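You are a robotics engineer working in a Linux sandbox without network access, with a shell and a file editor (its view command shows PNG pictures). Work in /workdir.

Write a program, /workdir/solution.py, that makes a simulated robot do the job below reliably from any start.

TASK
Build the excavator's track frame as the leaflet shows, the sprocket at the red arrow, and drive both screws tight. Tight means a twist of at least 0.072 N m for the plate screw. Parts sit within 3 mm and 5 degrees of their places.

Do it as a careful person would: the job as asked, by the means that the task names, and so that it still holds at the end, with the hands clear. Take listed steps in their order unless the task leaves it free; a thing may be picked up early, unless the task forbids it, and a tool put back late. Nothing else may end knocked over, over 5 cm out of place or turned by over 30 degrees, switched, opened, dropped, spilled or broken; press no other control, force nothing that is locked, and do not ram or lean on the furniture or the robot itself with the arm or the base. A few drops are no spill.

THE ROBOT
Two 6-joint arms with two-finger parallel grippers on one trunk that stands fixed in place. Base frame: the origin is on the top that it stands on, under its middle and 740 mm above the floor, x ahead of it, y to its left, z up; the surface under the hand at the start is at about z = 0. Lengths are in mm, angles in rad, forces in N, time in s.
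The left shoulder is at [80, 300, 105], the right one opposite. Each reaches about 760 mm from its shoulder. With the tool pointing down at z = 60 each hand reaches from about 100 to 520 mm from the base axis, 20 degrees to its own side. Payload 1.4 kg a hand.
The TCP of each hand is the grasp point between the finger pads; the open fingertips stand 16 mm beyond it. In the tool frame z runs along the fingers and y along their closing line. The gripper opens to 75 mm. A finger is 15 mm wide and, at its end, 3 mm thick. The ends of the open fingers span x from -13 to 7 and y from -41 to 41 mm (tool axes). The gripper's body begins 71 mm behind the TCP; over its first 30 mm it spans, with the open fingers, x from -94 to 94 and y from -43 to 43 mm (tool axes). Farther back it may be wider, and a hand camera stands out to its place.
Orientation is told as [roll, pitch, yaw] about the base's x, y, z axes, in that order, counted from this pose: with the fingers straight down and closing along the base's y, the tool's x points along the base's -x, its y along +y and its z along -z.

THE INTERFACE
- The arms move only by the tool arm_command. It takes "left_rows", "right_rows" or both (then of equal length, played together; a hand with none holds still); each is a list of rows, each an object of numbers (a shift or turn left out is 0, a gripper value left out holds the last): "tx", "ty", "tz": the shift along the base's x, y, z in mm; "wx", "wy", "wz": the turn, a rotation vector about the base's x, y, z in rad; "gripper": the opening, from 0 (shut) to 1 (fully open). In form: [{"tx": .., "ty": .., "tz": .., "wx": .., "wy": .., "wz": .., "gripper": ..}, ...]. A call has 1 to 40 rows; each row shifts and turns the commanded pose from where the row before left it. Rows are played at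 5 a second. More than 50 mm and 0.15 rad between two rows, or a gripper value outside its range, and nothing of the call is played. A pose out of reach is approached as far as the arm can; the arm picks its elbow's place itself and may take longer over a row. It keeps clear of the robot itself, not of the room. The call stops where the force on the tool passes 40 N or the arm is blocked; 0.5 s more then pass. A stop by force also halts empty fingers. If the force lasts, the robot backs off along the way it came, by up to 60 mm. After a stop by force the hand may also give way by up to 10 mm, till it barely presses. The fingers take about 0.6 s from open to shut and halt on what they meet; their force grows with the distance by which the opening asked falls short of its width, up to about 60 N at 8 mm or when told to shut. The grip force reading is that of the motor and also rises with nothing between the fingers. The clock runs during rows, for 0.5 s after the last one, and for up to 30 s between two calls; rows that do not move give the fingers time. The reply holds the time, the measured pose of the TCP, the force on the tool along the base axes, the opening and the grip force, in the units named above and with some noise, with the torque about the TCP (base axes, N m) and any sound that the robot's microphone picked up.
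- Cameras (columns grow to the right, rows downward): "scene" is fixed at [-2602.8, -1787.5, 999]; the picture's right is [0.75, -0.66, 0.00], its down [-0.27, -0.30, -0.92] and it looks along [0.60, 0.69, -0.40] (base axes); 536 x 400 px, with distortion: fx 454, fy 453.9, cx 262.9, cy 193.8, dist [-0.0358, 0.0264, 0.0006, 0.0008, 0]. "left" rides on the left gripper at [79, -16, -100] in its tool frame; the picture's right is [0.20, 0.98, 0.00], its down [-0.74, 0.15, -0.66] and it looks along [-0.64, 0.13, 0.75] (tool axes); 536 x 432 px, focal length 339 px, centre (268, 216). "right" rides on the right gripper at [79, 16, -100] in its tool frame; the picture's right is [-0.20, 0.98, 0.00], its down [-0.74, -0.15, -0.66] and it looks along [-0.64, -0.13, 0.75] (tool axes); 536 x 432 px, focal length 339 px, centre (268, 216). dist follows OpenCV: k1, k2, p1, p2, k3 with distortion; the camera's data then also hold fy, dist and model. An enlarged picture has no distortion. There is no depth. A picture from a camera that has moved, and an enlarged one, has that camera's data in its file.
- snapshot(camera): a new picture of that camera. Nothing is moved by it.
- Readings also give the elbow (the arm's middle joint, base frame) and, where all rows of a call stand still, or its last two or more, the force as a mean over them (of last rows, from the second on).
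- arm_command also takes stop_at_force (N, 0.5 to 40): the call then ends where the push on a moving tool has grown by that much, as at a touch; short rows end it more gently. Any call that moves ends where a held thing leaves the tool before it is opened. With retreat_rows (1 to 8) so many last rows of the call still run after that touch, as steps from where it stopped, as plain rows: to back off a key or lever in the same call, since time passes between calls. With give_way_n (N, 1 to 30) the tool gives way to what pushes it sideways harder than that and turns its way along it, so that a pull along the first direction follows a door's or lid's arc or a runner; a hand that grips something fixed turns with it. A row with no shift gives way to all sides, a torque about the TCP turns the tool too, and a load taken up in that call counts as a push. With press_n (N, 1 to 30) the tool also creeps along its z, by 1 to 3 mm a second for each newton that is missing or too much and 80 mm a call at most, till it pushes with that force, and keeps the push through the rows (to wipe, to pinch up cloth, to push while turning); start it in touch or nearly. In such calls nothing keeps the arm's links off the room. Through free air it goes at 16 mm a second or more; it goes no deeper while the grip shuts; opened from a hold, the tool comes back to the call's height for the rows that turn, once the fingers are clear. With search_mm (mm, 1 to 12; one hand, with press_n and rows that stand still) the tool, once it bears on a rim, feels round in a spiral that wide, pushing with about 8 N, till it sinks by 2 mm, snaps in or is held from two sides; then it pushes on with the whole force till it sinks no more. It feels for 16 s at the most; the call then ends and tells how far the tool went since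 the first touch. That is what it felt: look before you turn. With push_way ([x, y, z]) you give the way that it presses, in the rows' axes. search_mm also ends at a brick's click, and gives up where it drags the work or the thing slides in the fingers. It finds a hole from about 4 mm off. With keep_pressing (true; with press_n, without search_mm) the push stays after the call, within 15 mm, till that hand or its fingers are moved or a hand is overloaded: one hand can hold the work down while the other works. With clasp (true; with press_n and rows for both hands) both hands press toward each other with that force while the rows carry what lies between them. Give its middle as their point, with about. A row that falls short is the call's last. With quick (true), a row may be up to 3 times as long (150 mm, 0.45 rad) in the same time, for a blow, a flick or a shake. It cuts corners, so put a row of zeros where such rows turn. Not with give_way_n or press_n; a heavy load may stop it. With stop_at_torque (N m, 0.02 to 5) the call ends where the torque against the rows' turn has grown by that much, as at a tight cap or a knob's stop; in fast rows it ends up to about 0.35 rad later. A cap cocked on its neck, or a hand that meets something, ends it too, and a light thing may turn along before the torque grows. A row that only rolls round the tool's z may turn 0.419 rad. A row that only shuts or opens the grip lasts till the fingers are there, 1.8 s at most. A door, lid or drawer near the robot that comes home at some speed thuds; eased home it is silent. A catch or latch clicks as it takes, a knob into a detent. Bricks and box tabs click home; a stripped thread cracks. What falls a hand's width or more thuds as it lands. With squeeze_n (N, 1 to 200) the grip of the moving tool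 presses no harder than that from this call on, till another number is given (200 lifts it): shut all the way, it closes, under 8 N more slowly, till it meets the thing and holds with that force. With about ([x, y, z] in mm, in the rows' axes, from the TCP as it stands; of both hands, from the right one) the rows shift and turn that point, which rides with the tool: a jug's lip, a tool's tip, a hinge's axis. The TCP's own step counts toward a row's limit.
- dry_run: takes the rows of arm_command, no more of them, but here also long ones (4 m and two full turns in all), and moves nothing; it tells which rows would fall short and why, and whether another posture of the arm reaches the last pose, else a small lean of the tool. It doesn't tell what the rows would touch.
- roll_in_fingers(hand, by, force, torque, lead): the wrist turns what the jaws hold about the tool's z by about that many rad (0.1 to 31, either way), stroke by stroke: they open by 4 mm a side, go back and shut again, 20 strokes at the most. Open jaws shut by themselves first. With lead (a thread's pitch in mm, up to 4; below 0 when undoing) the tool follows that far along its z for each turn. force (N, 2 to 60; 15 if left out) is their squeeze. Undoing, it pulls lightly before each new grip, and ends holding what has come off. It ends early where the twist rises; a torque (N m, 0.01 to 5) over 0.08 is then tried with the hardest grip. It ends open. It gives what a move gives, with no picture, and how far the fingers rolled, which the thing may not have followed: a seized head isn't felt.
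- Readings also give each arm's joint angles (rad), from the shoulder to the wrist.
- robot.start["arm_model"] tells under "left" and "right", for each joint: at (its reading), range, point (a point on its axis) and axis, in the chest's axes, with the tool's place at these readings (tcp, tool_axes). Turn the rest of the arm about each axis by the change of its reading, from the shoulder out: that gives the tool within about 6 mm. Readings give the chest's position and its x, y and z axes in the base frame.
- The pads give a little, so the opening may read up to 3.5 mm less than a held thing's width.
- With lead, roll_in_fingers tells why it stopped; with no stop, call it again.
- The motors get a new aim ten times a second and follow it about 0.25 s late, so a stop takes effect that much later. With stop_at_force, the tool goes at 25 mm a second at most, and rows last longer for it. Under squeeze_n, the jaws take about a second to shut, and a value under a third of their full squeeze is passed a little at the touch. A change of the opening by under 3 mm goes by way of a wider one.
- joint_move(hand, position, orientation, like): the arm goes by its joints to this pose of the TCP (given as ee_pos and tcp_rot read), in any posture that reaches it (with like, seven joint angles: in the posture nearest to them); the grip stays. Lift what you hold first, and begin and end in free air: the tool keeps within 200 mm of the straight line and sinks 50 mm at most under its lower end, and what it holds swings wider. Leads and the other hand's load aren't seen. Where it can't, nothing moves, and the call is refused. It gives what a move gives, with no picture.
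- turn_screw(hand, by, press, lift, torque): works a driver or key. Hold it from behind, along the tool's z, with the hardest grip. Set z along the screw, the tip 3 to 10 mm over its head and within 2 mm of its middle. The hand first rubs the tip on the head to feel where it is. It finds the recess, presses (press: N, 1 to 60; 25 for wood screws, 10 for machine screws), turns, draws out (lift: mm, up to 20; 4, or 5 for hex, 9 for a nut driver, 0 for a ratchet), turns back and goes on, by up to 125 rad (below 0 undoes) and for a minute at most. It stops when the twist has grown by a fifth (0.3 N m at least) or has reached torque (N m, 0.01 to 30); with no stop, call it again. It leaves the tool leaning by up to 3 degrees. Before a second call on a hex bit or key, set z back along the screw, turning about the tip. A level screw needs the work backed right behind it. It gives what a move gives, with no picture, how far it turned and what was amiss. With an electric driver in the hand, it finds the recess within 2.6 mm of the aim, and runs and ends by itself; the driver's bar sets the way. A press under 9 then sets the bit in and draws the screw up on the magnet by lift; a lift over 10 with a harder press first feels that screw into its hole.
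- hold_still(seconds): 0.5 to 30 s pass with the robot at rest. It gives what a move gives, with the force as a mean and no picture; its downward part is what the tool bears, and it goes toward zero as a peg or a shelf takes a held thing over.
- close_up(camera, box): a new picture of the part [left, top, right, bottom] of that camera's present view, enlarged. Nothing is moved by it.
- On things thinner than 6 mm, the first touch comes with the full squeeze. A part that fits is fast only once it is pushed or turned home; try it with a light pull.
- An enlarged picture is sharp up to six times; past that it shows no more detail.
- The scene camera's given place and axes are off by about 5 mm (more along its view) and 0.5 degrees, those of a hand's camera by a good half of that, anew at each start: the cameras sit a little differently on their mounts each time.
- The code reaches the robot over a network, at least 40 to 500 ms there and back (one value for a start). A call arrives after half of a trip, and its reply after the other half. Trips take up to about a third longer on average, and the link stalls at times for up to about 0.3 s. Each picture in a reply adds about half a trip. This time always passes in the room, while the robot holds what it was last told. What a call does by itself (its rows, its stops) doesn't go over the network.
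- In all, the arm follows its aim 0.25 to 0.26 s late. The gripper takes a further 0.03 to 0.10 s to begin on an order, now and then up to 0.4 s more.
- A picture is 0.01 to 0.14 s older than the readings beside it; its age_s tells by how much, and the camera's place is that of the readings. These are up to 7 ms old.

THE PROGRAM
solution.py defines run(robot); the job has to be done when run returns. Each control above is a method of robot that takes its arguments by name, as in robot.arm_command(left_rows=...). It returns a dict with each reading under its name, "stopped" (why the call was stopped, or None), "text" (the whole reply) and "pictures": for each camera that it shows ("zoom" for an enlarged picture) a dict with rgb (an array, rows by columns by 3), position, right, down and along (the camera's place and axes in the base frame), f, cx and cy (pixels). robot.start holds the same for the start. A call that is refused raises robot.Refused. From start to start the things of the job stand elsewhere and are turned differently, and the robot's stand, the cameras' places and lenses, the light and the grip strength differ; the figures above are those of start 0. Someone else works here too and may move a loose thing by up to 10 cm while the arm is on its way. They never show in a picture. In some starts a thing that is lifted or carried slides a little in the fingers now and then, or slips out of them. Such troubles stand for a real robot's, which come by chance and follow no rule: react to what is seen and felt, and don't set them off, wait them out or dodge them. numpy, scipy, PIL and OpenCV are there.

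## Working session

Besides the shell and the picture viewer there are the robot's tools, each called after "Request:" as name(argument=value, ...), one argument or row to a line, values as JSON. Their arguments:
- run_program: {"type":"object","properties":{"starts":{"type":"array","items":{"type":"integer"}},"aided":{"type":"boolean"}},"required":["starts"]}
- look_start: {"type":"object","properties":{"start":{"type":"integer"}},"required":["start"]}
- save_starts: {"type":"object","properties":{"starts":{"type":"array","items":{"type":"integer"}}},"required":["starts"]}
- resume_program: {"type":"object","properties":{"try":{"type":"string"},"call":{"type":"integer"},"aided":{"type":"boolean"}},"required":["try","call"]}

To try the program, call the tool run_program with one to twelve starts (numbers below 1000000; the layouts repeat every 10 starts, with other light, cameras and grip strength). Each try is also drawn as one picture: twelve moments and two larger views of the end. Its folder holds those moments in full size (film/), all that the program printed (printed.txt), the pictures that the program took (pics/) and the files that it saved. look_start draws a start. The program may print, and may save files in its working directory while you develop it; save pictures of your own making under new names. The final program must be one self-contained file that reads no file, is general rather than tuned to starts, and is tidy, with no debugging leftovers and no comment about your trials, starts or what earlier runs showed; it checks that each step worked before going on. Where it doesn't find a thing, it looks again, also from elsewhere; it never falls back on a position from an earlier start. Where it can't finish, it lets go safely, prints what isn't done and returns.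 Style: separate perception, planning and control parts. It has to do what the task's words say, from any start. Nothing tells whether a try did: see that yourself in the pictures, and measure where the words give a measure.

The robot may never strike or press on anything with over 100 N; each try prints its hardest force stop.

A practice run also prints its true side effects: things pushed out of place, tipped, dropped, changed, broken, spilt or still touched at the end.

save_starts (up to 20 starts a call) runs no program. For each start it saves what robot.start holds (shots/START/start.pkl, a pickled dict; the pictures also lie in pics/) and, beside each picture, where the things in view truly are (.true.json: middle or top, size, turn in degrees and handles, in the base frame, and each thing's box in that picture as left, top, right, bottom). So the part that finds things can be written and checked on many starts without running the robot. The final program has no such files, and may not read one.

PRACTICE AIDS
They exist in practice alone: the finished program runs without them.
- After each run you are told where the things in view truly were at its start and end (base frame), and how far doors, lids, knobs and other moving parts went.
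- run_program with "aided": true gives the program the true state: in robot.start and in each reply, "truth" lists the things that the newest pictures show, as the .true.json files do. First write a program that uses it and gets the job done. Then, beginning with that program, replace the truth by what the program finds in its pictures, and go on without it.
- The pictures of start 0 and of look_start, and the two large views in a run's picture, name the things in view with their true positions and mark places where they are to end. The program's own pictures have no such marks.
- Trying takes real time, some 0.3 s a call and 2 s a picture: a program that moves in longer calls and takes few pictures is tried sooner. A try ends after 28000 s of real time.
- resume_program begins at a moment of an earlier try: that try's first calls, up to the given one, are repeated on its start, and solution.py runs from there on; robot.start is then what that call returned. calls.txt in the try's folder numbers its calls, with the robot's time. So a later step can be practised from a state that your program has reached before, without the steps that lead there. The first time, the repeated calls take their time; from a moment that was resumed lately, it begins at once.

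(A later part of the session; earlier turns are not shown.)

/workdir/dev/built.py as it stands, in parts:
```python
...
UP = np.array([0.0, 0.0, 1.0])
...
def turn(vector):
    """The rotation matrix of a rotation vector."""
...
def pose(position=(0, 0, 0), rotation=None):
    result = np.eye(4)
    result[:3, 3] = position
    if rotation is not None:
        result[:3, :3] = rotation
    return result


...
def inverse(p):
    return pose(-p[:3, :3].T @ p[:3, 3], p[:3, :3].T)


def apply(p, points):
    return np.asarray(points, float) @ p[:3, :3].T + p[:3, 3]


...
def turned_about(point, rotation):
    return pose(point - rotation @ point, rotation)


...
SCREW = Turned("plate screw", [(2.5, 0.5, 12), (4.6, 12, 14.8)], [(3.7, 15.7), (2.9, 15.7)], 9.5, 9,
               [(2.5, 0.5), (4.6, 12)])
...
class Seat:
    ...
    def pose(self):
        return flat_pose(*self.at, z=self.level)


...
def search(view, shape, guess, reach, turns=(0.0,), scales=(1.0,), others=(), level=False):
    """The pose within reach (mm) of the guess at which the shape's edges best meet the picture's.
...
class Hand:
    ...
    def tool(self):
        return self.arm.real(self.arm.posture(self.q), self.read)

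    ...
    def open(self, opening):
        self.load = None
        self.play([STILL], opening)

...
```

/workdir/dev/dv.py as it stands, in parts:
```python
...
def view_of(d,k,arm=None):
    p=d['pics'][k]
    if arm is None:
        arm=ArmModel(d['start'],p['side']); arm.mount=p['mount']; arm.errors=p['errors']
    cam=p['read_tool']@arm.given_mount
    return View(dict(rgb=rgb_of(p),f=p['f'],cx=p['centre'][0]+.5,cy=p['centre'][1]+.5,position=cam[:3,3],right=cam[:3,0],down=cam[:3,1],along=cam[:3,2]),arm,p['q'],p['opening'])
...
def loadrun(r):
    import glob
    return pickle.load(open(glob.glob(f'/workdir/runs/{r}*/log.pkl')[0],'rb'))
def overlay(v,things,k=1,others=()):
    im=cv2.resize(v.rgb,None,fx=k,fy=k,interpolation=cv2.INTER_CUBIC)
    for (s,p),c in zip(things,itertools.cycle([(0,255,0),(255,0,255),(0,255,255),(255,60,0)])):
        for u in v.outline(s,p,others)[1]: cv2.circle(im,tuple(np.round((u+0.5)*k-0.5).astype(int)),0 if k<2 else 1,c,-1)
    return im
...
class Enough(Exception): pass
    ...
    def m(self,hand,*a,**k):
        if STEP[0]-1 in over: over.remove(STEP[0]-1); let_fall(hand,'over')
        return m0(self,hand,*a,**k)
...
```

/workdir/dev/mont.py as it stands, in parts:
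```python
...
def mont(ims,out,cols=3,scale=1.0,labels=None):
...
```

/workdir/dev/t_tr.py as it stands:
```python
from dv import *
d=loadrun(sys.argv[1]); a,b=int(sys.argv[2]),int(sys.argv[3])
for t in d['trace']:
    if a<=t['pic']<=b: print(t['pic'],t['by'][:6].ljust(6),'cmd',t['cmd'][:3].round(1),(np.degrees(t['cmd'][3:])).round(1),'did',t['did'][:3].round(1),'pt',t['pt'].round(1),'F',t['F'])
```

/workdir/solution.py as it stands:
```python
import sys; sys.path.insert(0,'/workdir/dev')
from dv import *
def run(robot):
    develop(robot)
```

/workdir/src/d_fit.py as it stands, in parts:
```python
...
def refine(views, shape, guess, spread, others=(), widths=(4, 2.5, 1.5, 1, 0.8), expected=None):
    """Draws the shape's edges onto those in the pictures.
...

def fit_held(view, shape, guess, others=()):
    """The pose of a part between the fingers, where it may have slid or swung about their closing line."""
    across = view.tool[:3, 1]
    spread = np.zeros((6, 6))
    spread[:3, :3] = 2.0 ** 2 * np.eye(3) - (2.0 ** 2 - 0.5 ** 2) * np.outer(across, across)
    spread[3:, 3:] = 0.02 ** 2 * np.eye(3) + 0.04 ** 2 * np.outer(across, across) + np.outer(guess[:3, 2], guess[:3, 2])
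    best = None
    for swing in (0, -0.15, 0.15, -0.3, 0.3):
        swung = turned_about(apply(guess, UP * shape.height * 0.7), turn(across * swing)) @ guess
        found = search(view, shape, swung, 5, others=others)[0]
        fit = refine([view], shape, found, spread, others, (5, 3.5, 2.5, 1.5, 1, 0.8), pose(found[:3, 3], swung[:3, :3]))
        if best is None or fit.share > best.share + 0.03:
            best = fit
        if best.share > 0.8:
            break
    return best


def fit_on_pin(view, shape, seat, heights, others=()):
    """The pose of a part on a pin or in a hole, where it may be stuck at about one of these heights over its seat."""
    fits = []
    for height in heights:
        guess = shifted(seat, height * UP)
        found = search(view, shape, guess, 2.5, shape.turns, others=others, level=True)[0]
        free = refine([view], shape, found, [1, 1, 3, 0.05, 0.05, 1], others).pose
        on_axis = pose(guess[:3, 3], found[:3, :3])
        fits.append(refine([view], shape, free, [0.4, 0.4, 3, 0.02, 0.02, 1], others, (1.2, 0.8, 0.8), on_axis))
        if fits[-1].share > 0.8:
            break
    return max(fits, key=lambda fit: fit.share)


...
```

```bash
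cd /workdir; sed -n '/^== 14/,$p' runs/046_start29/printed.txt | grep -v "fit_lying\|^  !" | cut -c1-150 | awk '/fit_on_pin/{printf "%s ", $0; next} {print}' | sed 's/    fit_on_pin plate screw//; s/share.*twirl//' | head -130
```

```text
== 14 driving screw 1 call 1201 sim 1116.6 real 1937
    plan_stroke 3.30
 off [0.3 0.2 3.8] lean 2.8  stop False twist 0.06 opening 8.1
 off [0.4 0.3 3.5] lean 2.4  stop False twist 0.08 opening 8.1
 off [0.3 0.3 2.9] lean 2.6  stop False twist 0.05 opening 8.1
 off [0.4 0.3 2.6] lean 2.4  stop False twist 0.08 opening 8.1
 off [0.4 0.2 2.2] lean 2.5  stop False twist 0.04 opening 8.1
 off [0.4 0.2 2.1] lean 2.4  stop False twist 0.05 opening 8.1
 off [0.4 0.3 1.5] lean 2.5  stop False twist 0.05 opening 8.1
 off [0.4 0.2 1.5] lean 1.8  stop False twist 0.05 opening 8.1
 off [0.3 0.2 1.2] lean 2.2  stop False twist 0.08 opening 7.8
 off [0.1 0.4 0.6] lean 1.9  stop False twist 0.08 opening 7.8
 off [-0.1  0.2  0.5] lean 1.8  stop False twist 0.08 opening 8.1
 off [ 0.   0.3 -0.2] lean 2.2  stop False twist 0.12 opening 7.8
 off [-0.1  0.3 -0.3] lean 1.9  stop False twist 0.11 opening 7.5
 off [-0.1  0.3 -0.4] lean 2.0  stop True twist -0.03 opening 7.5
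 off [-0.   0.4 -0.2] lean 1.7  stop True twist -0.04 opening 7.5
 off [-0.1  0.3 -0.1] lean 1.6 share 0.76 n 65 == 15 driving screw 2 call 1393 sim 1435.8 real 2699
    plan_stroke 3.30
 off [-0.   0.1  4.8] lean 1.8  stop False twist 0.05 opening 8.1
 off [-0.   0.1  4.3] lean 2.2  stop False twist 0.04 opening 8.1
 off [-0.1  0.2  4. ] lean 1.8  stop False twist 0.04 opening 8.1
 off [-0.1  0.1  3.4] lean 2.0  stop False twist 0.06 opening 8.1
 off [-0.1  0.1  3.2] lean 1.8  stop False twist 0.05 opening 7.8
 off [-0.   0.1  2.8] lean 1.5  stop False twist 0.04 opening 8.1
 off [-0.   0.1  2.5] lean 1.6  stop False twist 0.06 opening 8.1
 off [-0.   0.1  2.2] lean 1.8  stop False twist 0.04 opening 7.8
 off [-0.   0.1  1.6] lean 1.4  stop False twist 0.07 opening 8.1
 off [ 0.  -0.   1.1] lean 1.6  stop False twist 0.06 opening 8.1
 off [-0.3  0.3  0.2] lean 1.9  stop False twist 0.08 opening 8.1
 off [-0.2  0.3  0.2] lean 1.6  stop False twist 0.09 opening 8.1
 off [-0.2  0.2 -0.1] lean 1.7  stop False twist 0.09 opening 7.8
 off [-0.1  0.2  0. ] lean 1.6  stop False twist 0.12 opening 7.8
 off [-0.2  0.2 -0.2] lean 1.7  stop False twist 0.15 opening 8.1
 off [-0.3  0.2 -0.2] lean 1.8  stop False twist 0.05 opening 7.5
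 off [-0.2  0.2 -0.2] lean 1.5  stop True twist -0.08 opening 7.5
 off [-0.2  0.2 -0.4] lean 1.8  stop True twist -0.04 opening 7.5
 off [-0.2  0.3 -0.3] lean 1.8 share 0.81 n 70 == 16 trying screw 1 once more call 1619 sim 1815.4 real 3648
    plan_stroke 3.30
 off [-0.1  0.3 -0.1] lean 1.7  stop False twist 0.06 opening 7.8
Setback in trying screw 1 once more: the right arm is held back
[256]    find_again [ 280.8 -125.    29. ] lean 0.5 yaw 124.6
    plan_stroke 1.35
 off [ 0.3  0.1 -1. ] lean 1.7  stop False twist 0.09 opening 8.1
 off [ 0.3  0.2 -1.1] lean 1.6  stop False twist 0.06 opening 8.1
 off [ 0.2  0.1 -0.8] lean 1.3  stop True twist -0.05 opening 7.8
 off [ 0.3  0.2 -0.8] lean 1.2  stop False twist 0.11 opening 8.1
 off [ 0.2  0.2 -0.9] lean 1.3  stop False twist 0.1 opening 8.1
 off [ 0.3  0.2 -1.1] lean 1.5  stop False twist 0.07 opening 8.1
 off [ 0.3  0.1 -0.9] lean 1.2  stop False twist 0.12 opening 7.8
 off [ 0.2  0.2 -1. ] lean 1.1  stop False twist 0.07 opening 7.8
 off [ 0.3  0.2 -0.9] lean 1.2  stop False twist 0.12 opening 7.8
 off [ 0.3  0.2 -0.9] lean 1.2  stop False twist 0.1 opening 7.8
 off [ 0.2  0.2 -0.8] lean 1.4  stop False twist 0.1 opening 7.8
 off [ 0.3  0.2 -0.9] lean 1.1  stop True twist -0.12 opening 7.8
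 off [ 0.3  0.2 -0.9] lean 1.2  stop False twist 0.12 opening 8.1
 off [ 0.2  0.1 -0.8] lean 1.2  stop True twist -0.03 opening 7.5
 off [ 0.3  0.1 -0.9] lean 1.1  stop False twist 0.08 opening 7.8
 off [ 0.2  0.1 -0.8] lean 1.3  stop True twist -0.08 opening 7.8
 off [ 0.3  0.1 -1. ] lean 1.3  stop False twist 0.12 opening 7.8
 off [ 0.2  0.3 -0.8] lean 1.0  stop True twist -0.12 opening 7.8
 off [ 0.3  0.1 -1.1] lean 1.3  stop False twist 0.13 opening 7.8
 off [ 0.2  0.1 -0.9] lean 1.3  stop False twist 0.05 opening 8.1
 off [ 0.3  0.2 -1. ] lean 1.3  stop False twist 0.15 opening 8.1
 off [ 0.2  0.1 -1.1] lean 1.5  stop False twist 0.13 opening 8.1
 off [ 0.3  0.1 -0.9] lean 1.3  stop False twist 0.1 opening 8.1
 off [ 0.2  0.1 -1. ] lean 1.3  stop False twist 0.1 opening 8.1
 off [ 0.3  0.1 -1.2] lean 1.5  stop False twist 0.14 opening 7.8
 off [ 0.2  0.2 -0.9] lean 1.0  stop False twist 0.1 opening 7.8
 off [ 0.2  0.2 -1.1] lean 1.3  stop False twist 0.14 opening 8.1
 off [ 0.2  0.1 -1.1] lean 1.5  stop False twist 0.06 opening 7.5
 off [ 0.2  0.1 -0.9] lean 1.3  stop False twist 0.1 opening 7.5
 off [ 0.3  0.2 -1. ] lean 1.2  stop False twist 0.06 opening 7.5
 off [ 0.2  0.1 -1. ] lean 1.2  stop True twist -0.09 opening 7.8
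 off [ 0.2  0.1 -1. ] lean 1.3  stop False twist 0.11 opening 7.8
 off [ 0.2  0.1 -1.1] lean 1.5  stop False twist 0.1 opening 8.1
 off [ 0.2  0.1 -0.9] lean 1.5  stop True twist -0.09 opening 7.8
 off [ 0.2  0.1 -1. ] lean 1.4  stop False twist 0.11 opening 7.8
 off [ 0.2  0.1 -0.9] lean 1.1  stop False twist 0.12 opening 7.8
 off [ 0.2  0.1 -1.1] lean 1.5  stop False twist 0.07 opening 8.1
 off [ 0.2  0.1 -1. ] lean 1.1  stop False twist 0.05 opening 8.1
 off [ 0.2  0.2 -1. ] lean 1.2  stop False twist 0.1 opening 7.8
 off [ 0.3  0.2 -1. ] lean 1.2  stop False twist 0.11 opening 7.8
 off [ 0.2  0.  -0.9] lean 1.3  stop False twist 0.08 opening 8.1
 off [ 0.2  0.1 -1.1] lean 1.4  stop False twist 0.03 opening 7.8
 off [ 0.2  0.  -0.9] lean 1.1  stop False twist 0.13 opening 7.8
 off [ 0.3  0.2 -1. ] lean 1.1  stop False twist 0.1 opening 7.8
 off [ 0.2  0.1 -0.8] lean 1.0  stop False twist 0.1 opening 7.8
 off [ 0.2  0.1 -1. ] lean 1.3  stop False twist 0.08 opening 7.8
 off [ 0.2  0.1 -1. ] lean 1.2  stop False twist 0.11 opening 7.8
 off [ 0.2  0.2 -0.8] lean 0.7  stop False twist 0.09 opening 7.8
 off [ 0.2  0.1 -0.9] lean 1.2  stop False twist 0.13 opening 7.8
 off [ 0.3  0.2 -0.9] lean 1.2  stop False twist 0.1 opening 7.8
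Setback in trying screw 1 once more: the screw doesn't get tight
[358]    find_again [ 279.5 -125.9   29.6] lean 0.5 yaw 124.2
    plan_stroke 3.30
 off [-0.2  0.3 -0.3] lean 1.7  stop False twist 0.05 opening 8.1
 off [-0.3  0.2  0.1] lean 1.9  stop False twist 0.11 opening 7.8
 off [-0.3  0.3 -0.1] lean 1.8  stop False twist 0.07 opening 8.1
 off [-0.3  0.2  0.1] lean 1.7  stop False twist 0.07 opening 8.1
 off [-0.3  0.2 -0. ] lean 1.7  stop False twist 0.05 opening 8.1
 off [-0.3  0.2  0.5] lean 2.2  stop False twist 0.07 opening 8.1
 off [-0.2  0.3 -0.1] lean 1.7  stop False twist 0.1 opening 8.1
 off [-0.3  0.2 -0. ] lean 1.8  stop False twist 0.07 opening 8.1
 off [-0.2  0.3  0.2] lean 1.7  stop False twist 0.08 opening 8.1
 off [-0.2  0.2  0. ] lean 1.8  stop False twist 0.06 opening 8.1
 off [-0.3  0.2  0.1] lean 1.8  stop False twist 0.17 opening 7.8
 off [-0.3  0.2  0.1] lean 1.7  stop False twist 0.09 opening 8.1
 off [-0.3  0.2  0. ] lean 1.8  stop False twist 0.12 opening 8.1
 off [-0.2  0.1  0.1] lean 1.7  stop False twist 0.12 opening 8.1
 off [-0.3  0.2  0.1] lean 1.7  stop False twist 0.11 opening 7.8
 off [-0.3  0.2 -0.1] lean 1.8  stop False twist 0.09 opening 8.1
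 off [-0.3  0.2 -0. ] lean 1.8  stop False twist 0.09 opening 8.1
 off [-0.2  0.2 -0. ] lean 1.7  stop False twist 0.09 opening 8.1
 off [-0.2  0.3 -0.1] lean 1.8  stop False twist 0.09 opening 8.1
 off [-0.3  0.1  0.1] lean 1.8  stop False twist 0.09 opening 8.1
 off [-0.3  0.2 -0.2] lean 1.7  stop False twist 0.07 opening 8.1
 off [-0.2  0.2  0. ] lean 1.7  stop True twist -0.05 opening 7.8
 off [-0.3  0.2 -0.1] lean 1.6  stop True twist -0.09 opening 7.8
 off [-0.2  0.2 -0. ] lean 1.7 share 0.77 n 66 UNDONE [] sim 3138.2 real 7582
```

```bash
cd /workdir; grep -il "crack\|strip" runs/*/printed.txt runs/*/calls.txt | head; echo; grep -l "roll_in_fingers\|turn_screw" runs/*/solution.py | head -20; echo; grep -h "squeeze_n\|grip(" runs/*/solution.py | sed 's/^ *//' | sort | uniq -c | sort -rn | head -30; grep -l "stop_at_torque" runs/*/solution.py
```

```text
runs/010_start20/solution.py
runs/011_start20/solution.py
runs/022_start20/solution.py

      2 H.settle(at(level,-A),within=0.7); a=tip(); H.grip(0,20); t0=H.reply['right_torque']
      2 H.grip(75)
      2 H.grip(17); measure(5); gap=5.0; A=1.65
      2 H.grip(17); H.line(shifted(H.tool,(0,0,1.5)))
      1 for o in (0,20,45,75): H.grip(o); H.rest(); H.look(tag='own')
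      1 H.line(at(2.5,0),3); H.settle(at(2,0),within=1); measure(2); H.settle(at(1.0,0),within=0.6); H.grip(0,squeeze); report('grip')
      1 H.grip(o); H.rest()
      1 H.grip(17); measure(-3)
      1 H.grip(17); H.line(shifted(H.tool,(0,0,1.5))); report('open')
      1 H.grip(16); rep('open')
      1 H.grip(0,200); H.rest(); show(H,'gripped'); H.look(tag='drv'); L.look(D,2,'L')
runs/023_start20/solution.py
runs/024_start20/solution.py
```

```bash
cd /workdir; for s in 21 22 24 27 28 30; do echo "--- $s"; sed -n '/^== 14/,$p' runs/046_start$s/printed.txt | python -c "
import sys,re
o=[]
for l in sys.stdin:
    if l.startswith('=='): o.append('\n')
    if m:=re.search(r'side plate.*yaw (\S+)',l): y=m[1]
    if m:=re.search(r'off \[(.*)\]',l): o.append(f'({m[1].split()[2]} y{y})')
    if m:=re.search(r'stopped in row (\d+)',l): o.append('STOP'+m[1])
    if m:=re.search(r'stop False twist (\S+)',l): o.append(m[1])
print(' '.join(o))"; done; cd dev; python - <<'E'
from dv import *
for s in (21,22,24,27,28,29,30):
    d=loadrun(f'046_start{s}')
    print(s,[ (t['G'],t['op']) for t in d['trace'] if t['by']=='grip'][-3:], [ (t['G'],t['op']) for t in d['trace'] if t['by']=='grip'][10:11])
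E
```

```text
--- 21

 (4.2 y-47.9) 0.03 (3.7 y-47.6) 0.08 (3.6 y-47.8) 0.08 (2.9 y-47.9) 0.07 (3.2 y-47.9) 0.08 (2.8 y-47.9) 0.07 (2.4 y-47.7) 0.09 (2. y-47.7) 0.05 (1.4 y-47.7) 0.05 (0.8 y-48.0) 0.02 (0.1 y-47.5) 0.04 (-0.4 y-47.7) 0.12 (-0.7 y-47.7) STOP3 (-0.5 y-47.7) STOP10 (-0.7 y-47.7) 
 (4.1 y-47.9) 0.06 (4.5 y-47.9) 0.07 (3.7 y-47.6) 0.04 (3.7 y-47.8) 0.04 (3.1 y-47.8) 0.08 (2.4 y-47.7) 0.05 (2. y-48.0) 0.04 (1.4 y-47.8) 0.07 (1.1 y-48.2) 0.08 (0.7 y-48.1) 0.07 (0.3 y-48.0) 0.06 (-0.3 y-48.0) 0.11 (-0.5 y-48.4) STOP4 (-0.5 y-48.3) STOP3 (-0.7 y-48.4) 
 (-0.4 y-48.6) STOP3 (-0.2 y-48.3) 0.16 (-0. y-50.2) STOP3 (-0.4 y-50.0) STOP3 (-0.5 y-49.9)
--- 22

 (4.3 y140.9) 0.06 (4.2 y141.1) 0.08 (3.9 y141.0) 0.1 (3.3 y141.2) 0.11 (2.9 y141.2) 0.07 (2.4 y141.0) 0.04 (2.3 y141.3) 0.08 (1.6 y141.2) 0.04 (0.9 y141.4) 0.07 (0.3 y141.4) 0.07 (-0.4 y141.2) 0.03 (-1. y141.2) STOP21 (-1.3 y141.5) 0.09 (-1. y141.6) STOP3 (-0.9 y141.5) 0.05 (-0.9 y141.3) STOP3 (-1. y141.3) STOP4 (-0.7 y141.7) 
 (4.1 y141.4) 0.07 (3.8 y141.5) 0.04 (3.4 y141.4) 0.08 (3.3 y141.4) 0.07 (3. y141.2) 0.05 (2.7 y141.0) 0.09 (2.4 y141.1) 0.09 (1.2 y141.0) 0.11 (1.3 y140.6) 0.06 (0.5 y140.8) 0.06 (-0.1 y140.7) 0.07 (-0.4 y140.3) STOP23 (-0.7 y140.0) STOP3 (-0.8 y139.8) 
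 (-0.6 y140.0) STOP2 (-0.6 y140.0) STOP3 (-0.5 y140.2)
--- 24

 (4. y-86.0) 0.04 (3.6 y-85.8) 0.03 (3. y-86.2) 0.04 (2.7 y-86.0) 0.12 (2.2 y-85.8) 0.05 (2.3 y-85.8) 0.07 (1.9 y-85.7) 0.01 (1.4 y-85.6) 0.1 (1. y-85.8) 0.07 (0.2 y-85.6) 0.06 (-0.1 y-85.6) 0.11 (-0.5 y-85.6) 0.08 (-1.3 y-85.8) STOP3 (-1.2 y-85.8) STOP7 (-0.9 y-85.8) 
 (4.1 y-85.9) 0.06 (3.7 y-85.6) 0.07 (3.1 y-85.7) 0.01 (2.8 y-85.8) 0.07 (2.6 y-86.0) 0.1 (2.1 y-86.0) 0.06 (1.7 y-85.7) 0.08 (1. y-85.6) 0.06 (0.4 y-85.7) 0.06 (-0.2 y-85.6) 0.09 (-0.4 y-85.8) 0.08 (-0.7 y-85.9) STOP20 (-1. y-85.8) STOP5 (-0.9 y-85.8) 
 (-0.8 y-86.2) STOP3 (-0.8 y-86.0) STOP10 (-0.8 y-85.9)
--- 27

 (3.9 y-104.3) 0.02 (3.6 y-104.2) 0.06 (3.2 y-104.5) 0.04 (2.8 y-104.3) 0.07 (2.7 y-104.4) 0.07 (2.1 y-104.5) 0.05 (1.7 y-104.2) 0.06 (1. y-104.4) 0.08 (0.8 y-104.5) 0.08 (0.1 y-104.3) 0.06 (-0.3 y-104.2) 0.06 (-0.6 y-104.4) STOP22 (-1.3 y-104.3) STOP3 (-1.5 y-104.5) 
 (3.5 y-104.6) 0.08 (3.3 y-104.3) 0.02 (2.9 y-104.7) -0.02 (2.3 y-104.7) 0.03 (2.5 y-104.5) 0.11 (2.1 y-104.6) 0.07 (1.7 y-104.6) 0.1 (1.5 y-104.4) 0.01 (0.8 y-104.9) 0.08 (0.2 y-104.7) 0.03 (-0.2 y-104.9) 0.05 (-0.8 y-104.5) STOP22 (-0.9 y-104.4) STOP11 (-0.9 y-104.8) 
 (-0.9 y-104.9) 0.03 (-0.7 y-104.7) STOP2 (-0.9 y-104.8) STOP3 (-0.9 y-104.7)
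--- 28

 (4.4 y133.4) 0.04 (4.1 y133.7) 0.04 (3.6 y133.4) 0.1 (3.5 y133.6) 0.06 (3.1 y133.6) 0.07 (2.7 y133.5) 0.03 (2.3 y133.4) 0.07 (2.1 y133.6) 0.1 (1.1 y133.2) 0.04 (1.2 y133.5) 0.07 (0.3 y133.2) 0.07 (-0.1 y133.4) STOP20 (-1.1 y133.0) 0.09 (-1.1 y133.3) STOP5 (-0.9 y133.1) STOP8 (-0.9 y133.3) 
 (4.6 y133.1) 0.04 (4.4 y133.0) 0.05 (4.1 y133.2) 0.05 (3.6 y133.1) 0.09 (3.8 y132.9) 0.05 (2.9 y132.6) 0.03 (2.5 y132.6) 0.06 (1.7 y132.6) 0.05 (1.5 y132.4) 0.07 (0.8 y132.7) 0.06 (0.2 y132.7) 0.08 (-0.4 y132.7) 0.14 (-0.5 y132.4) 0.11 (-0.9 y132.6) STOP5 (-0.7 y132.1) STOP3 (-0.5 y132.1) 
 (-0.7 y132.3) STOP4 (-0.7 y132.6) STOP3 (-0.6 y132.4)
--- 30

 (3.9 y-95.0) 0.06 (3.6 y-95.0) 0.08 (3. y-94.9) 0.05 (2.8 y-95.0) 0.02 (2.5 y-94.9) 0.07 (1.9 y-95.1) 0.09 (1.5 y-95.0) 0.04 (1.4 y-95.1) 0.07 (0.9 y-95.1) 0.06 (0.2 y-95.0) 0.07 (-0.2 y-95.0) 0.06 (-0.6 y-95.0) STOP21 (-1.3 y-95.1) STOP3 (-1.1 y-95.3) 
 (3.8 y-95.3) 0.06 (3.6 y-95.3) 0.09 (3.1 y-95.3) 0.07 (2.7 y-95.4) 0.02 (2.8 y-95.7) 0.06 (2. y-95.4) 0.08 (1.8 y-95.2) 0.05 (1.3 y-95.4) 0.04 (0.5 y-95.3) 0.01 (0.1 y-95.2) 0.08 (-0.1 y-95.6) 0.04 (-0.7 y-95.7) STOP21 (-0.9 y-95.8) STOP3 (-0.8 y-95.6) 
 (-0.9 y-95.9) STOP3 (-1. y-95.8) STOP3 (-0.8 y-95.9)
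21 [(40.4, 8.0), (39.2, 7.7), (40.5, 7.7)] [(54.8, 55.7)]
22 [(44.2, 7.4), (40.4, 7.8), (41.8, 7.6)] [(58.3, 55.6)]
24 [(39.2, 7.8), (36.9, 7.8), (39.0, 7.8)] [(27.8, 22.8)]
27 [(16.7, 7.9), (40.4, 7.4), (41.1, 7.7)] [(56.9, 55.7)]
28 [(38.0, 7.4), (37.7, 7.8), (41.6, 7.4)] [(55.6, 55.8)]
29 [(19.1, 8.1), (33.2, 7.8), (35.0, 7.8)] [(49.7, 55.8)]
30 [(44.3, 7.3), (42.2, 7.7), (38.5, 7.3)] [(26.4, 14.7)]
```

```bash
cd /workdir/dev; python - <<'E'
from dv import *
for s in (21,22,24,27,28,29,30):
    d=loadrun(f'046_start{s}'); T=d['trace']; o=[]
    for i,t in enumerate(T[:-1]):
        if t['by']=='grip' and T[i+1]['by']=='twirl':
            j=i+1
            while T[j+1]['by']=='twirl': j+=1
            did=sum(x['did'][5] for x in T[i+1:j+1]); cmd=sum(x['cmd'][5] for x in T[i+1:j+1])
            o.append(f"{t['G']:.0f}>{T[j]['G']:.0f}"+('' if abs(did-cmd)<0.15 else f'*{-did:.2f}'))
    print(s,' '.join(o))
E
cat ../runs/024_start20/printed.txt | tail -40 | cut -c1-250
```

```text
21 38>39*-2.98 41>41*-2.99 40>41*-2.99 21>21*-2.99 40>40*-2.99 35>35*-2.99 41>40*-2.98 40>40*-2.99 40>40*-2.99 21>21*-2.99 39>39*-2.99 35>35*-3.00 40>40*0.29 35>33*0.42 40>39*-2.99 39>40*-2.99 40>40*-3.00 41>41*-2.99 40>41*-2.99 41>41*-2.99 41>41*-2.99 21>20*-2.98 39>40*-2.98 20>21*-2.99 40>40*-2.99 21>22*-2.99 39>39*0.38 39>39*0.07 38>39*0.32 40>38*-3.00 39>39*0.08 40>40*0.03
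22 37>37*-3.00 43>43*-3.00 43>44*-2.99 44>43*-3.00 43>43*-2.99 38>37*-2.99 43>42*-2.99 43>43*-3.00 42>42*-3.00 37>38*-2.99 44>43*-2.99 44>43*2.73 19>17*-3.00 39>38*0.22 17>17*-3.00 44>42*0.20 39>38*0.14 16>16*-2.99 42>42*-2.99 42>42*-2.99 37>37*-3.00 43>43*-2.99 43>42*-2.99 42>42*-2.99 39>39*-3.00 42>43*-2.99 42>43*-2.99 43>44*-2.99 44>42*2.98 44>44*0.02 40>41*0.05 42>43*0.04
24 43>43*-2.99 42>42*-2.99 42>42*-2.99 41>41*-2.99 43>42*-2.99 42>42*-2.99 37>37*-2.99 41>41*-3.00 36>36*-3.00 42>43*-2.99 40>40*-3.00 40>39*-3.00 44>43*0.12 39>37*0.27 39>40*-3.00 43>42*-3.00 36>36*-3.00 42>42*-2.99 42>42*-2.99 42>42*-3.00 42>41*-3.00 43>43*-3.00 37>37*-3.00 42>42*-2.99 22>22*-2.99 40>39*2.57 39>38*0.20 37>36*0.29 39>38*0.40
27 41>41*-2.99 42>43*-2.99 42>42*-2.99 36>36*-2.99 43>42*-2.99 36>36*-3.00 43>42*-2.99 41>41*-3.00 42>43*-2.99 42>42*-3.00 36>36*-3.00 39>39*2.85 43>43*0.02 39>39*-2.99 35>36*-2.99 42>42*-2.99 43>43*-2.99 42>42*-2.99 42>42*-2.99 43>43*-2.99 43>43*-3.00 41>41*-2.99 41>41*-2.99 42>42*-2.99 41>41*2.94 40>38*0.45 17>18*-3.00 40>40*0.06 41>40*0.01
28 35>36*-2.99 36>36*-2.99 42>41*-2.99 41>42*-2.99 42>42*-2.99 36>36*-2.99 41>42*-3.00 35>36*-2.99 41>42*-2.99 41>42*-2.99 40>39*-2.99 42>41*2.63 21>21*-3.00 37>36*0.59 39>38*0.33 42>42*-3.00 40>40*-3.00 42>42*-2.99 42>41*-2.99 41>41*-2.99 36>37*-2.99 41>41*-3.00 37>37*-3.00 41>41*-3.00 41>41*-3.00 36>36*-2.99 36>36*-3.00 22>21*-3.00 41>41*0.46 38>37*0.04 38>37*0.35 42>42*0.04
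29 23>23*-2.99 21>21*-2.99 25>26*-2.98 21>21*-2.99 19>19*-2.99 20>19*-2.99 19>19*-2.99 20>21*-2.99 35>35*-2.99 37>37*-2.99 20>19*-3.00 25>25*-3.00 24>24*-2.99 25>25*0.30 27>25*0.30 28>27*-2.99 21>21*-2.98 20>20*-2.99 18>18*-2.99 36>35*-2.99 23>22*-2.98 21>20*-2.99 34>35*-2.99 22>22*-2.99 18>18*-2.99 20>20*-2.99 20>19*-3.00 19>19*-3.00 22>23*-3.00 21>22*-3.00 22>19*-2.99 34>32*0.28 38>38*0.03 20>20*-3.00 20>20 19>20 38>38*0.06 24>25 20>21 24>25 35>35 24>23 20>20 21>21 20>20 38>39*0.08 24>24 35>33*0.29 26>25 38>36*0.44 27>26 34>34*0.05 27>27 22>22 22>21 22>22 21>21 21>21 34>34 24>23 21>20 20>19 26>25 28>26 38>38*0.14 22>23 22>21 35>36*0.06 23>23 22>21 21>21 20>20 21>21 21>22 21>21 20>19 25>25 23>22 20>20 26>26 24>23 22>22 21>20 22>21 18>18*-3.00 26>26*-2.99 22>22*-3.00 20>20*-3.00 20>19*-3.00 20>19*-3.00 20>20*-2.99 19>18*-3.00 20>20*-2.99 20>20*-2.99 36>36*-3.00 24>24*-3.00 19>18*-3.00 19>20*-3.00 19>18*-3.00 19>20*-2.99 20>20*-2.99 23>22*-3.00 20>19*-3.00 20>20*-3.00 19>19*-2.99 33>32*0.51 35>35*0.46
30 45>44*-3.00 45>45*-3.00 45>46*-3.00 16>45*-3.00 17>17*-3.00 43>43*-3.00 38>38*-3.00 40>39*-3.00 44>43*-2.99 17>17*-2.99 44>43*-3.00 45>46*2.77 47>46*0.03 43>43*-2.98 44>45*-2.99 44>45*-2.99 45>45*-2.99 45>45*-2.99 16>45*-2.99 16>45*-3.00 45>45*-2.99 39>39*-3.00 44>44*-3.00 17>17*-2.99 43>42*2.79 44>44*0.04 42>41*0.28 38>39*0.06
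  ! right 860.5 stopped in row 18 (right hand): the torque grew by the amount asked; the commanded pose is now the measured one ['stopped in row 18 (right hand): the torque grew by the amount asked; the commanded pose is now the measured one']
checkpoint rolled 158
grip [-0.02, -0.12, 0.0] [-1.7 -0.9  0.1] screw 152.0 plate -96.0 [249.0, -178.0, 31.0]
0 [-0.01, -0.12, 0.22] [0.3 0.9 0.9] screw 151.0 plate -96.0 [249.0, -178.0, 31.0]
1 [0.09, 0.07, 0.25] [-0.1 -0.3  0.9] screw 149.0 plate -96.0 [249.0, -178.0, 31.0]
2 [0.05, -0.14, 0.18] [-4.7 -1.4  0.3] screw 147.0 plate -96.0 [249.0, -178.0, 31.0]
3 [0.16, -0.01, 0.26] [-3.  -2.7 -0.3] screw 145.0 plate -96.0 [249.0, -178.0, 31.0]
4 [0.16, -0.09, 0.2] [-4.4 -2.7  0.1] screw 143.0 plate -96.0 [249.0, -178.0, 31.0]
5 [-0.02, 0.12, 0.26] [3.  3.2 0.9] screw 142.0 plate -96.0 [249.0, -178.0, 31.0]
6 [-0.14, 0.03, 0.24] [2.1 3.8 1.9] screw 140.0 plate -96.0 [249.0, -178.0, 31.0]
7 [0.14, -0.08, 0.21] [3.7 1.5 1.8] screw 138.0 plate -96.0 [249.0, -178.0, 31.0]
8 [0.11, 0.07, 0.27] [3.8 0.8 2.1] screw 137.0 plate -96.0 [249.0, -178.0, 31.0]
9 [-0.13, -0.07, 0.28] [4.1 3.7 1.2] screw 136.0 plate -96.0 [249.0, -178.0, 31.0]
10 [-0.11, -0.08, 0.29] [4.  4.3 1.5] screw 136.0 plate -96.0 [249.0, -178.0, 31.0]
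11 [0.0, 0.17, 0.25] [5.1 3.2 0.9] screw 135.0 plate -96.0 [249.0, -178.0, 31.0]
12 [-0.1, -0.03, 0.26] [2.7 3.7 1.6] screw 135.0 plate -96.0 [249.0, -178.0, 31.0]
13 [0.05, -0.18, 0.15] [2.8 1.  3. ] screw 135.0 plate -96.0 [249.0, -178.0, 31.0]
open [0.04, 0.05, 0.04] [ 0.3  0.8 -2.4] screw 135.0 plate -96.0 [249.0, -178.0, 31.0]
grip [-0.04, 0.02, 0.02] [2.6 2.7 3.7] screw 135.0 plate -96.0 [249.0, -178.0, 31.0]
0 [-0.04, 0.11, 0.18] [3.3 2.4 2.1] screw 134.0 plate -96.0 [249.0, -178.0, 31.0]
1 [0.07, -0.09, 0.2] [-3.8 -1.1  1.9] screw 134.0 plate -96.0 [249.0, -178.0, 31.0]
2 [0.1, -0.01, 0.18] [-2.3 -2.  -0.9] screw 134.0 plate -96.0 [249.0, -178.0, 31.0]
3 [0.03, 0.08, 0.17] [3.4 1.4 0. ] screw 134.0 plate -96.0 [249.0, -178.0, 31.0]
4 [-0.01, -0.05, 0.16] [3.9 2.8 0.7] screw 133.0 plate -96.0 [249.0, -178.0, 31.0]
5 [0.07, 0.0, 0.21] [-2.4 -0.8  0.2] screw 133.0 plate -96.0 [249.0, -178.0, 31.0]
6 [0.12, -0.11, 0.14] [-3.1 -0.7  0. ] screw 133.0 plate -96.0 [249.0, -178.0, 31.0]
7 [-0.13, 0.07, 0.2] [3.5 3.5 2.9] screw 133.0 plate -96.0 [249.0, -178.0, 31.0]
8 [0.02, -0.16, 0.22] [-1.   1.3 -0.2] screw 133.0 plate -96.0 [249.0, -178.0, 31.0]
9 [-0.04, 0.07, 0.26] [4.  2.4 1.9] screw 132.0 plate -96.0 [249.0, -178.0, 31.0]
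10 [-0.07, -0.13, 0.15] [-0.9  1.6 -0.5] screw 131.0 plate -96.0 [249.0, -178.0, 31.0]
11 [0.02, 0.13, 0.26] [5.2 2.3 1.4] screw 131.0 plate -96.0 [249.0, -178.0, 31.0]
12 [0.08, -0.01, 0.25] [-1.4 -0.2  0.1] screw 130.0 plate -96.0 [249.0, -178.0, 31.0]
13 [-0.05, -0.1, 0.23] [2.8 2.1 0.8] screw 130.0 plate -96.0 [249.0, -178.0, 31.0]
open [0.01, 0.0, 0.05] [ 1.3  0.2 -2. ] screw 130.0 plate -96.0 [249.0, -178.0, 31.0]
```

```bash
cd /workdir; cp -r src dev/src_v7; python - <<'E'
p='src/d_fit.py'; s=open(p).read()
old=s[s.index("def fit_held("):s.index("def fit_on_pin(")]
new='''def fit_held(view, shape, guess, others=()):
    """The pose of a part between the fingers, where it may have slid or swung; a screw may also be cocked sideways."""
    ahead, across = view.tool[:3, 0], view.tool[:3, 1]
    cocks = (0, -0.2, 0.2) if shape is SCREW else (0,)
    spread = np.zeros((6, 6))
    spread[:3, :3] = 2.0 ** 2 * np.eye(3) - (2.0 ** 2 - (0.5 + 7 * max(cocks)) ** 2) * np.outer(across, across)
    spread[3:, 3:] = 0.02 ** 2 * np.eye(3) + sum(np.outer(axis, axis)
                                                 for axis in (0.04 * across, 0.4 * max(cocks) * ahead, guess[:3, 2]))
    best = None
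    for swing, cock in itertools.product((0, -0.15, 0.15, -0.3, 0.3), cocks):
        swung = turned_about(apply(guess, UP * shape.height * 0.7), turn(across * swing + ahead * cock)) @ guess
        found = search(view, shape, swung, 5, others=others)[0]
        fit = refine([view], shape, found, spread, others, (5, 3.5, 2.5, 1.5, 1, 0.8), pose(found[:3, 3], swung[:3, :3]))
        if best is None or fit.share > best.share + 0.03 + 0.3 * abs(swing):
            best = fit
        if best.share > 0.8:
            break
    return best


'''
open(p,'w').write(s.replace(old,new))
E
cd dev; python build.py; cat > t_cock.py <<'E'
from dv import *; import glob
from mont import mont
ims=[];labs=[]
for r in sys.argv[1:]:
    d=loadrun(r); prev=None
    for k,p in enumerate(d['pics']):
        if p['tag']=='measure_load' and p['load'] and p['load'][0]=='plate screw':
            first=prev is None or k-prev>3 and any(d['pics'][j]['tag']=='reach_for' for j in range(prev,k))
            if first: held=p['load'][1]
            prev=k
            v=view_of(d,k); t0=time.time(); f=fit_held(v,SCREW,v.tool@held); new=inverse(v.tool)@f.pose
            print(r,k,'*' if first else ' ',new[:3,3].round(1),np.degrees(new[:2,2]).round(1),round(f.share,2),f.count,round(time.time()-t0,1))
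            if first: ims.append(overlay(v,[(SCREW,f.pose)])[100:400,120:420]); labs.append(f'{r} {k}')
            held=new
mont(ims,'/tmp/a.png',6,0.85,labs)
E
python t_cock.py 046_start23 046_start26 046_start21 046_start22 046_start29 036_start13 032_start16
```

```text
046_start23 151 * [ 0.5 -0.3 23.3] [0.6 1. ] 0.74 60 0.2
046_start23 153   [ 0.6 -0.2 23.3] [0.4 0.9] 0.78 64 0.2
046_start23 155   [ 0.8 -0.2 22.9] [0.8 1. ] 0.75 61 0.2
046_start23 157   [ 2.7  0.1 21.5] [-2.4  0.6] 0.72 61 0.2
046_start23 162 * [ 1.3  3.6 23.8] [  2.3 -15.4] 0.73 59 0.2
046_start23 164   [ 1.   3.5 24.3] [  1.5 -15.6] 0.75 59 0.2
046_start23 166   [ 1.2  3.4 24. ] [  1.8 -15.1] 0.78 61 0.2
046_start23 168   [ 1.2  3.4 23.9] [  2.2 -14.9] 0.79 62 0.2
046_start26 187 * [-1.4 -0.  22.7] [ 0.1 -1.7] 0.73 49 0.1
046_start26 189   [-1.4 -0.1 22.7] [ 0.1 -1.5] 0.71 47 0.1
046_start26 191   [-1.3 -0.1 22.6] [ 0.2 -1.4] 0.69 46 0.1
046_start26 193   [-1.4 -0.1 22.6] [ 0.3 -1.3] 0.73 49 0.1
046_start26 195   [-1.  -0.  22.1] [ 0.5 -1.2] 0.73 49 0.1
046_start26 197   [-1.2 -0.1 22.4] [ 0.4 -1.2] 0.72 48 0.1
046_start26 199   [-1.1 -0.3 22.3] [-0.  -0.4] 0.64 43 0.1
046_start26 204 * [-1.   2.4 24.3] [ -0.5 -11.9] 0.78 46 0.2
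046_start26 206   [-0.9  2.4 24.1] [ -0.7 -12. ] 0.81 48 0.0
046_start26 208   [-1.   2.2 24.3] [ -0.6 -11.2] 0.77 48 0.2
046_start26 210   [-0.9  2.1 24.2] [ -0.6 -10.5] 0.79 48 0.2
046_start21 139 * [ 0.9 -0.  22.2] [0.3 0.5] 0.66 50 0.1
046_start21 141   [ 1.1 -0.  22. ] [0.2 0.5] 0.68 54 0.2
046_start21 143   [ 1.2  0.  21.8] [0.3 0.6] 0.67 52 0.2
046_start21 145   [ 2.6  0.8 21. ] [-2.8 -1.8] 0.66 51 0.2
046_start21 150 * [-0.3 -0.4 22.4] [-25.3   0.3] 0.77 50 0.2
046_start21 152   [-0.  -0.4 22.1] [-25.2   1.7] 0.69 49 0.1
046_start21 154   [ 0.1 -0.4 21.9] [-25.3   1.4] 0.7 48 0.2
046_start21 156   [ 0.2 -0.4 21.7] [-24.4   1.7] 0.66 46 0.2
046_start21 158   [-0.7 -0.6 22.9] [-25.1   1.8] 0.69 48 0.1
046_start22 138 * [-0.6 -0.5 24.5] [0.  1.2] 0.72 58 0.2
046_start22 140   [ 0.  -0.3 23.5] [0.5 1.2] 0.76 61 0.1
046_start22 142   [ 0.3 -0.3 23.1] [0.8 1.3] 0.74 59 0.1
046_start22 144   [ 2.2  0.2 21.7] [-2.3  0.5] 0.66 53 0.1
046_start22 149 * [ 0.2 -0.5 24. ] [0.5 2.2] 0.77 63 0.2
046_start22 151   [ 0.9 -0.4 22.8] [0.8 2.5] 0.75 63 0.1
046_start22 153   [ 1.1 -0.3 22.5] [1.  2.5] 0.73 62 0.2
046_start22 155   [ 2.3  0.1 22.2] [-1.8  1.4] 0.59 48 0.2
046_start29 159 * [ 5.1 -0.5 24.6] [-25.5   1.2] 0.83 69 0.0
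046_start29 161   [ 5.1 -0.5 24.5] [-25.5   1.2] 0.8 67 0.2
046_start29 163   [ 5.2 -0.5 24.4] [-25.5   1.3] 0.86 72 0.0
046_start29 165   [ 5.2 -0.5 24.5] [-25.7   1.1] 0.85 71 0.0
046_start29 167   [ 4.8 -0.5 24.9] [-25.5   1. ] 0.61 50 0.2
046_start29 172 * [ 5.3 -0.1 22.8] [-32.3  -0.7] 0.81 65 0.0
046_start29 174   [ 5.4 -0.2 22.7] [-32.2  -0.5] 0.78 62 0.2
046_start29 176   [ 5.5 -0.1 22.5] [-32.3  -0.7] 0.81 64 0.0
046_start29 178   [ 6.7  1.5 19.6] [-45.2  -4.9] 0.68 51 0.2
036_start13 141 * [-0.5 -0.2 24. ] [-0.4 -1.5] 0.69 50 0.2
036_start13 143   [-0.5 -0.2 23.9] [-0.4 -1.5] 0.68 48 0.2
036_start13 145   [-0.2 -0.2 23.5] [-0.1 -1.2] 0.73 52 0.2
036_start13 147   [-0.  -0.1 23.1] [ 0.2 -0.9] 0.65 48 0.1
036_start13 149   [-0.4 -0.2 23.8] [-0.4 -1.3] 0.71 49 0.2
036_start13 151   [ 1.7  0.2 21.8] [-2.6 -1.3] 0.71 54 0.2
036_start13 156   [ 7.4  0.6 22.6] [-21.6  -3. ] 0.64 57 0.2
036_start13 158   [ 7.4  0.5 23. ] [-28.9  -2.7] 0.74 63 0.2
036_start13 160   [ 7.5  0.5 22.9] [-29.   -2.5] 0.75 64 0.2
036_start13 162   [ 7.6  0.2 22.8] [-29.7  -1.5] 0.76 62 0.2
036_start13 164   [ 4.7 -0.  19.3] [-37.7  -2.6] 0.55 40 0.2
032_start16 188 * [-1.8 -0.5 24.2] [-0.4  0.6] 0.72 50 0.2
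032_start16 190   [-1.8 -0.6 24.3] [-0.5  0.7] 0.68 47 0.1
032_start16 192   [-1.8 -0.5 24.2] [-0.4  0.6] 0.68 47 0.1
032_start16 194   [-1.7 -0.5 24.1] [-0.5  0.6] 0.7 48 0.1
032_start16 196   [-1.7 -0.5 24. ] [-0.3  0.6] 0.7 48 0.1
032_start16 198   [-1.1 -0.4 23.1] [0.1 0.8] 0.7 49 0.1
032_start16 200   [ 0.7 -0.5 21.9] [-3.2  2.3] 0.63 49 0.1
032_start16 205   [ 0.8  0.1 23.1] [ 1.1 -0.1] 0.64 48 0.1
032_start16 207   [ 0.5  0.  23.7] [ 0.6 -0.3] 0.73 54 0.1
032_start16 209   [ 0.6  0.  23.5] [ 0.8 -0.3] 0.66 49 0.1
032_start16 211   [ 1.9 -0.1 22.8] [-1.9  1.1] 0.61 49 0.1
```

View /tmp/a.png

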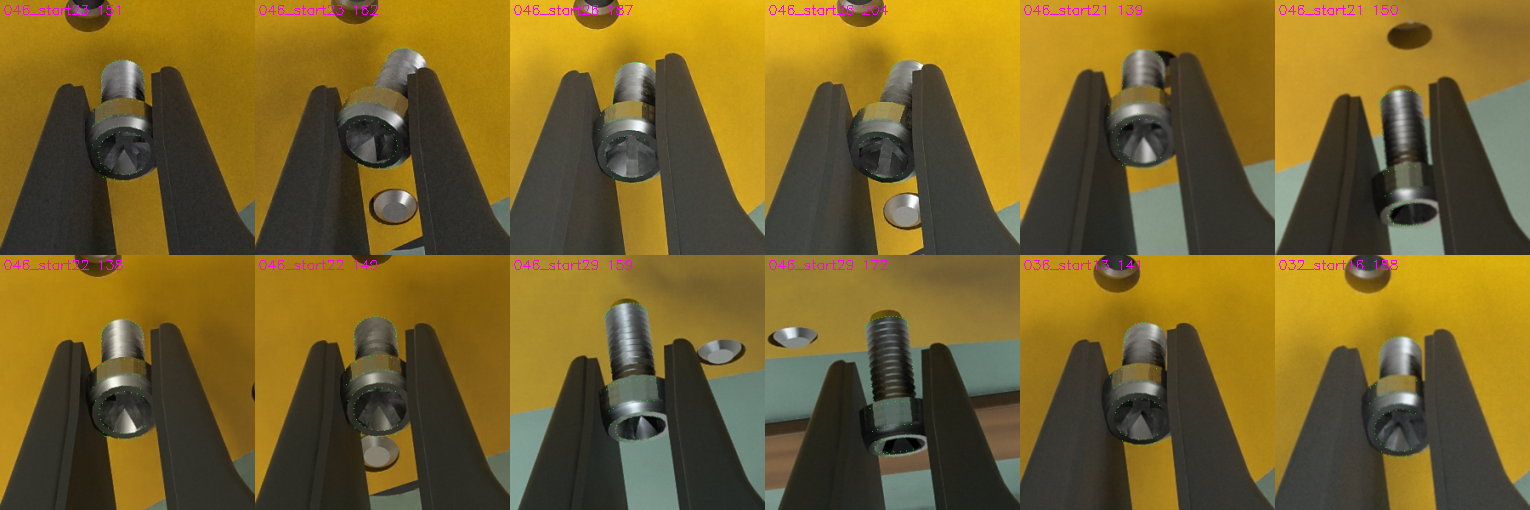

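```bash
cd /workdir; grep -n "held back" -B6 runs/046_start29/printed.txt | cut -c1-200; sed -n '/^== 8/,/^== 9/p' runs/046_start29/printed.txt | grep -v identify | cut -c1-240; cd dev; python t_tr.py 046_start29 256 256 | head -30
```

```text
339-== 16 trying screw 1 once more call 1619 sim 1815.4 real 3648
340-    plan_stroke 3.30
341-[253]    fit_lying side plate [ 276.6 -115.9   29.3] lean 0.3 yaw 123.7 share 0.85 n 116
342-[254][255]    fit_lying side plate [ 276.7 -115.8   29. ] lean 0.2 yaw 123.7 share 0.79 n 129
343-    fit_on_pin plate screw off [-0.1  0.3 -0.1] lean 1.7 share 0.76 n 66
344-    twirl stop False twist 0.06 opening 7.8
345:Setback in trying screw 1 once more: the right arm is held back
== 8 fitting part 8 (track roller) call 652 sim 617.0 real 1126
  prepare left
[110][111][112][113][114][115]    learn [0.5 0.3 1.  0.4 0.5 0.3 0.5] [] base [-6.8  3.3  0. ]
[116][117][118][119][120]    learn [0.6 0.2 1.  0.4 0.8 0.6 0.4 1.  0.4 0.7 0.7 0.5] [] base [-6.7  2.7  0.2]
[121][122][123][124][125]    learn [0.5 0.2 1.  0.4 0.7 0.7 0.5 1.  0.4 0.8 0.9 0.6 0.5 1.  0.6 1.4 0.8] [] base [-7.1  2.8  0.2]
    route DIRECT 10 left [ 58. 175.  12.] lies False pick q [1.43 0.02 2.32 1.12 1.52 0.07] yaw -76 gap 18 merit 10+13 tilt 0.30 put q [0.82 0.64 1.44 1.16 1.27 1.28] gap 11 at [254. -48.  30.]
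    route DIRECT 10 left [ 58. 175.  12.] lies False pick q [1.43 0.02 2.32 1.12 1.52 0.07] yaw -76 gap 18 merit 10+13 tilt 0.30 put q [0.82 0.64 1.44 1.16 1.27 1.28] gap 11 at [254. -48.  30.]
[126]    fit_lying track roller [ 58.7 175.2   0.4] lean 0.1 yaw 0.0 share 0.86 n 102
[127]    fit_lying track roller [ 59.7 174.9   0.6] lean 0.3 yaw 0.0 share 0.88 n 105
    lower left -0.0 miss [-0.1  0.2  0. ] F 0.8
    grip opening 22.5
  ! left 758.1 None ["left hand out of reach, approached as far as the arm can: row 3 (row 3: the arm would meet the robot's body; short by 7.0 mm and 0.0 rad)"]
[128]    fit_held track roller moved [ 0.7  0.1 -0.7] lean 0.2 share 0.88 n 84
[129]    fit_lying track frame [ 269.5 -118.8    0.1] lean 0.1 yaw 124.8 share 0.92 n 167
[130]    fit_held track roller moved [-0. -0. -0.] lean 0.2 share 0.91 n 86
[131]    fit_lying track frame [ 269.9 -118.8    0.1] lean 0.1 yaw 124.8 share 0.90 n 160
    lower left 0.3 miss [ 0.3 -0.4 -0.3] F -1.6
    lower left -0.4 miss [0.3 0.1 0.4] F 0.6
[132][133]    fit_lying track frame [ 269.5 -118.5    0.2] lean 0.1 yaw 124.8 share 0.85 n 199
    fit_on_pin track roller off [-0.3  0.1  0.1] lean 0.0 share 0.88 n 105
== 9 fitting part 9 (carrier roller) call 865 sim 791.5 real 1388
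256 settle cmd [-0.3  0.1 -0.8] [ 0.1 -0.1 -0.1] did [-1.6  0.2 -0.8] pt [ 283.9 -146.3   34.6] F [-0.8 -0.2  2.2]
256 settle cmd [ 0.6 -0.  -0.3] [ 0.  -0.  -0.1] did [ 0.3 -0.3 -0.2] pt [ 284.2 -146.5   34.4] F [-2.  -3.   1.1]
256 settle cmd [ 0.5  0.2 -0.2] [ 0.  -0.1 -0.1] did [-0.1  0.2 -0. ] pt [ 284.1 -146.4   34.4] F [2.3 1.7 6.1]
256 settle cmd [ 0.5  0.  -0.2] [ 0.1 -0.  -0.1] did [ 0.2 -0.9 -0.2] pt [ 284.3 -147.3   34.2] F [0.5 1.7 5.8]
256 settle cmd [ 0.4  0.6 -0.1] [ 0.1 -0.  -0. ] did [ 0.1 -0.2 -0.1] pt [ 284.5 -147.3   34.1] F [-0.5  4.   7.4]
256 settle cmd [0.3 0.7 0. ] [-0.2  0.   0.1] did [ 0.2  0.3 -0. ] pt [ 284.6 -147.2   34.1] F [-4.8 -2.   5.7]
256 settle cmd [0.2 0.5 0. ] [ 0.1 -0.2  0.1] did [0. 0. 0.] pt [ 284.6 -147.2   34.1] F [-4.  -1.5  4.8]
256 settle cmd [0.2 0.5 0. ] [ 0.1 -0.2  0.1] did [-0.5  0.6  0.1] pt [ 284.2 -146.6   34.2] F [0.5 1.8 7. ]
256 grip   cmd [0. 0. 0.] [0. 0. 0.] did [-0.   0.1 -0. ] pt [ 284.2 -146.5   34.2] F [-2.5 -2.8  6. ]
256 twirl  cmd [-3.2 -2.7 -2.9] [   0.5   -4.9 -189. ] did [-1.2  5.3  0.4] pt [ 282.4 -140.8   34.6] F [0.9 2.1 2.2]
256 open   cmd [0. 0. 0.] [0. 0. 0.] did [-1.7 -1.1 -0. ] pt [ 280.7 -142.    34.6] F [0.2 1.4 4.3]
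256 drive_ cmd [0.  0.  1.5] [0. 0. 0.] did [0.  0.3 0.2] pt [ 280.7 -141.7   34.8] F [ 0.2 -0.2  2.2]
256 twirl  cmd [3.2 2.7 2.9] [ -0.5   4.8 188. ] did [ 2.5  4.7 -0.5] pt [ 283.6 -136.5   34.4] F [-0.6  3.9 10.4]
256 line   cmd [ 1.3 -9.1  0.9] [-2.4 -0.7  1.6] did [-0.4 -2.1 -0.2] pt [ 283.2 -138.7   34.2] F [-6.   6.2 10.2]
256 settle cmd [ 1.3 -5.6  0.9] [-1.7 -0.4 -0.3] did [ 3.8 -7.7  0.1] pt [ 287.3 -147.1   34.3] F [-4.7  1.   3.3]
256 settle cmd [-1.7  0.5  0.6] [ 0.3  0.4 -0.2] did [ 0.9 -8.1  2. ] pt [ 288.3 -155.7   36.3] F [0.1 1.7 1.3]
256 open   cmd [0. 0. 0.] [0. 0. 0.] did [-0.4 -1.2 -0.8] pt [ 288.  -158.4   35.8] F [0.9 1.9 2. ]
256 line   cmd [ 0.3 -0.1 39.2] [ 0. -0.  0.] did [-1.6 -0.5 38.3] pt [ 286.3 -158.9   74.1] F [-0.1 -0.1 -2.2]
256 swing  cmd [-22.6  32.3  51.6] [  4.6  -3.8 -89. ] did [-20.7  34.5  53.7] pt [ 265.3 -123.5  127.8] F [-1.7 -0.5  0. ]
```

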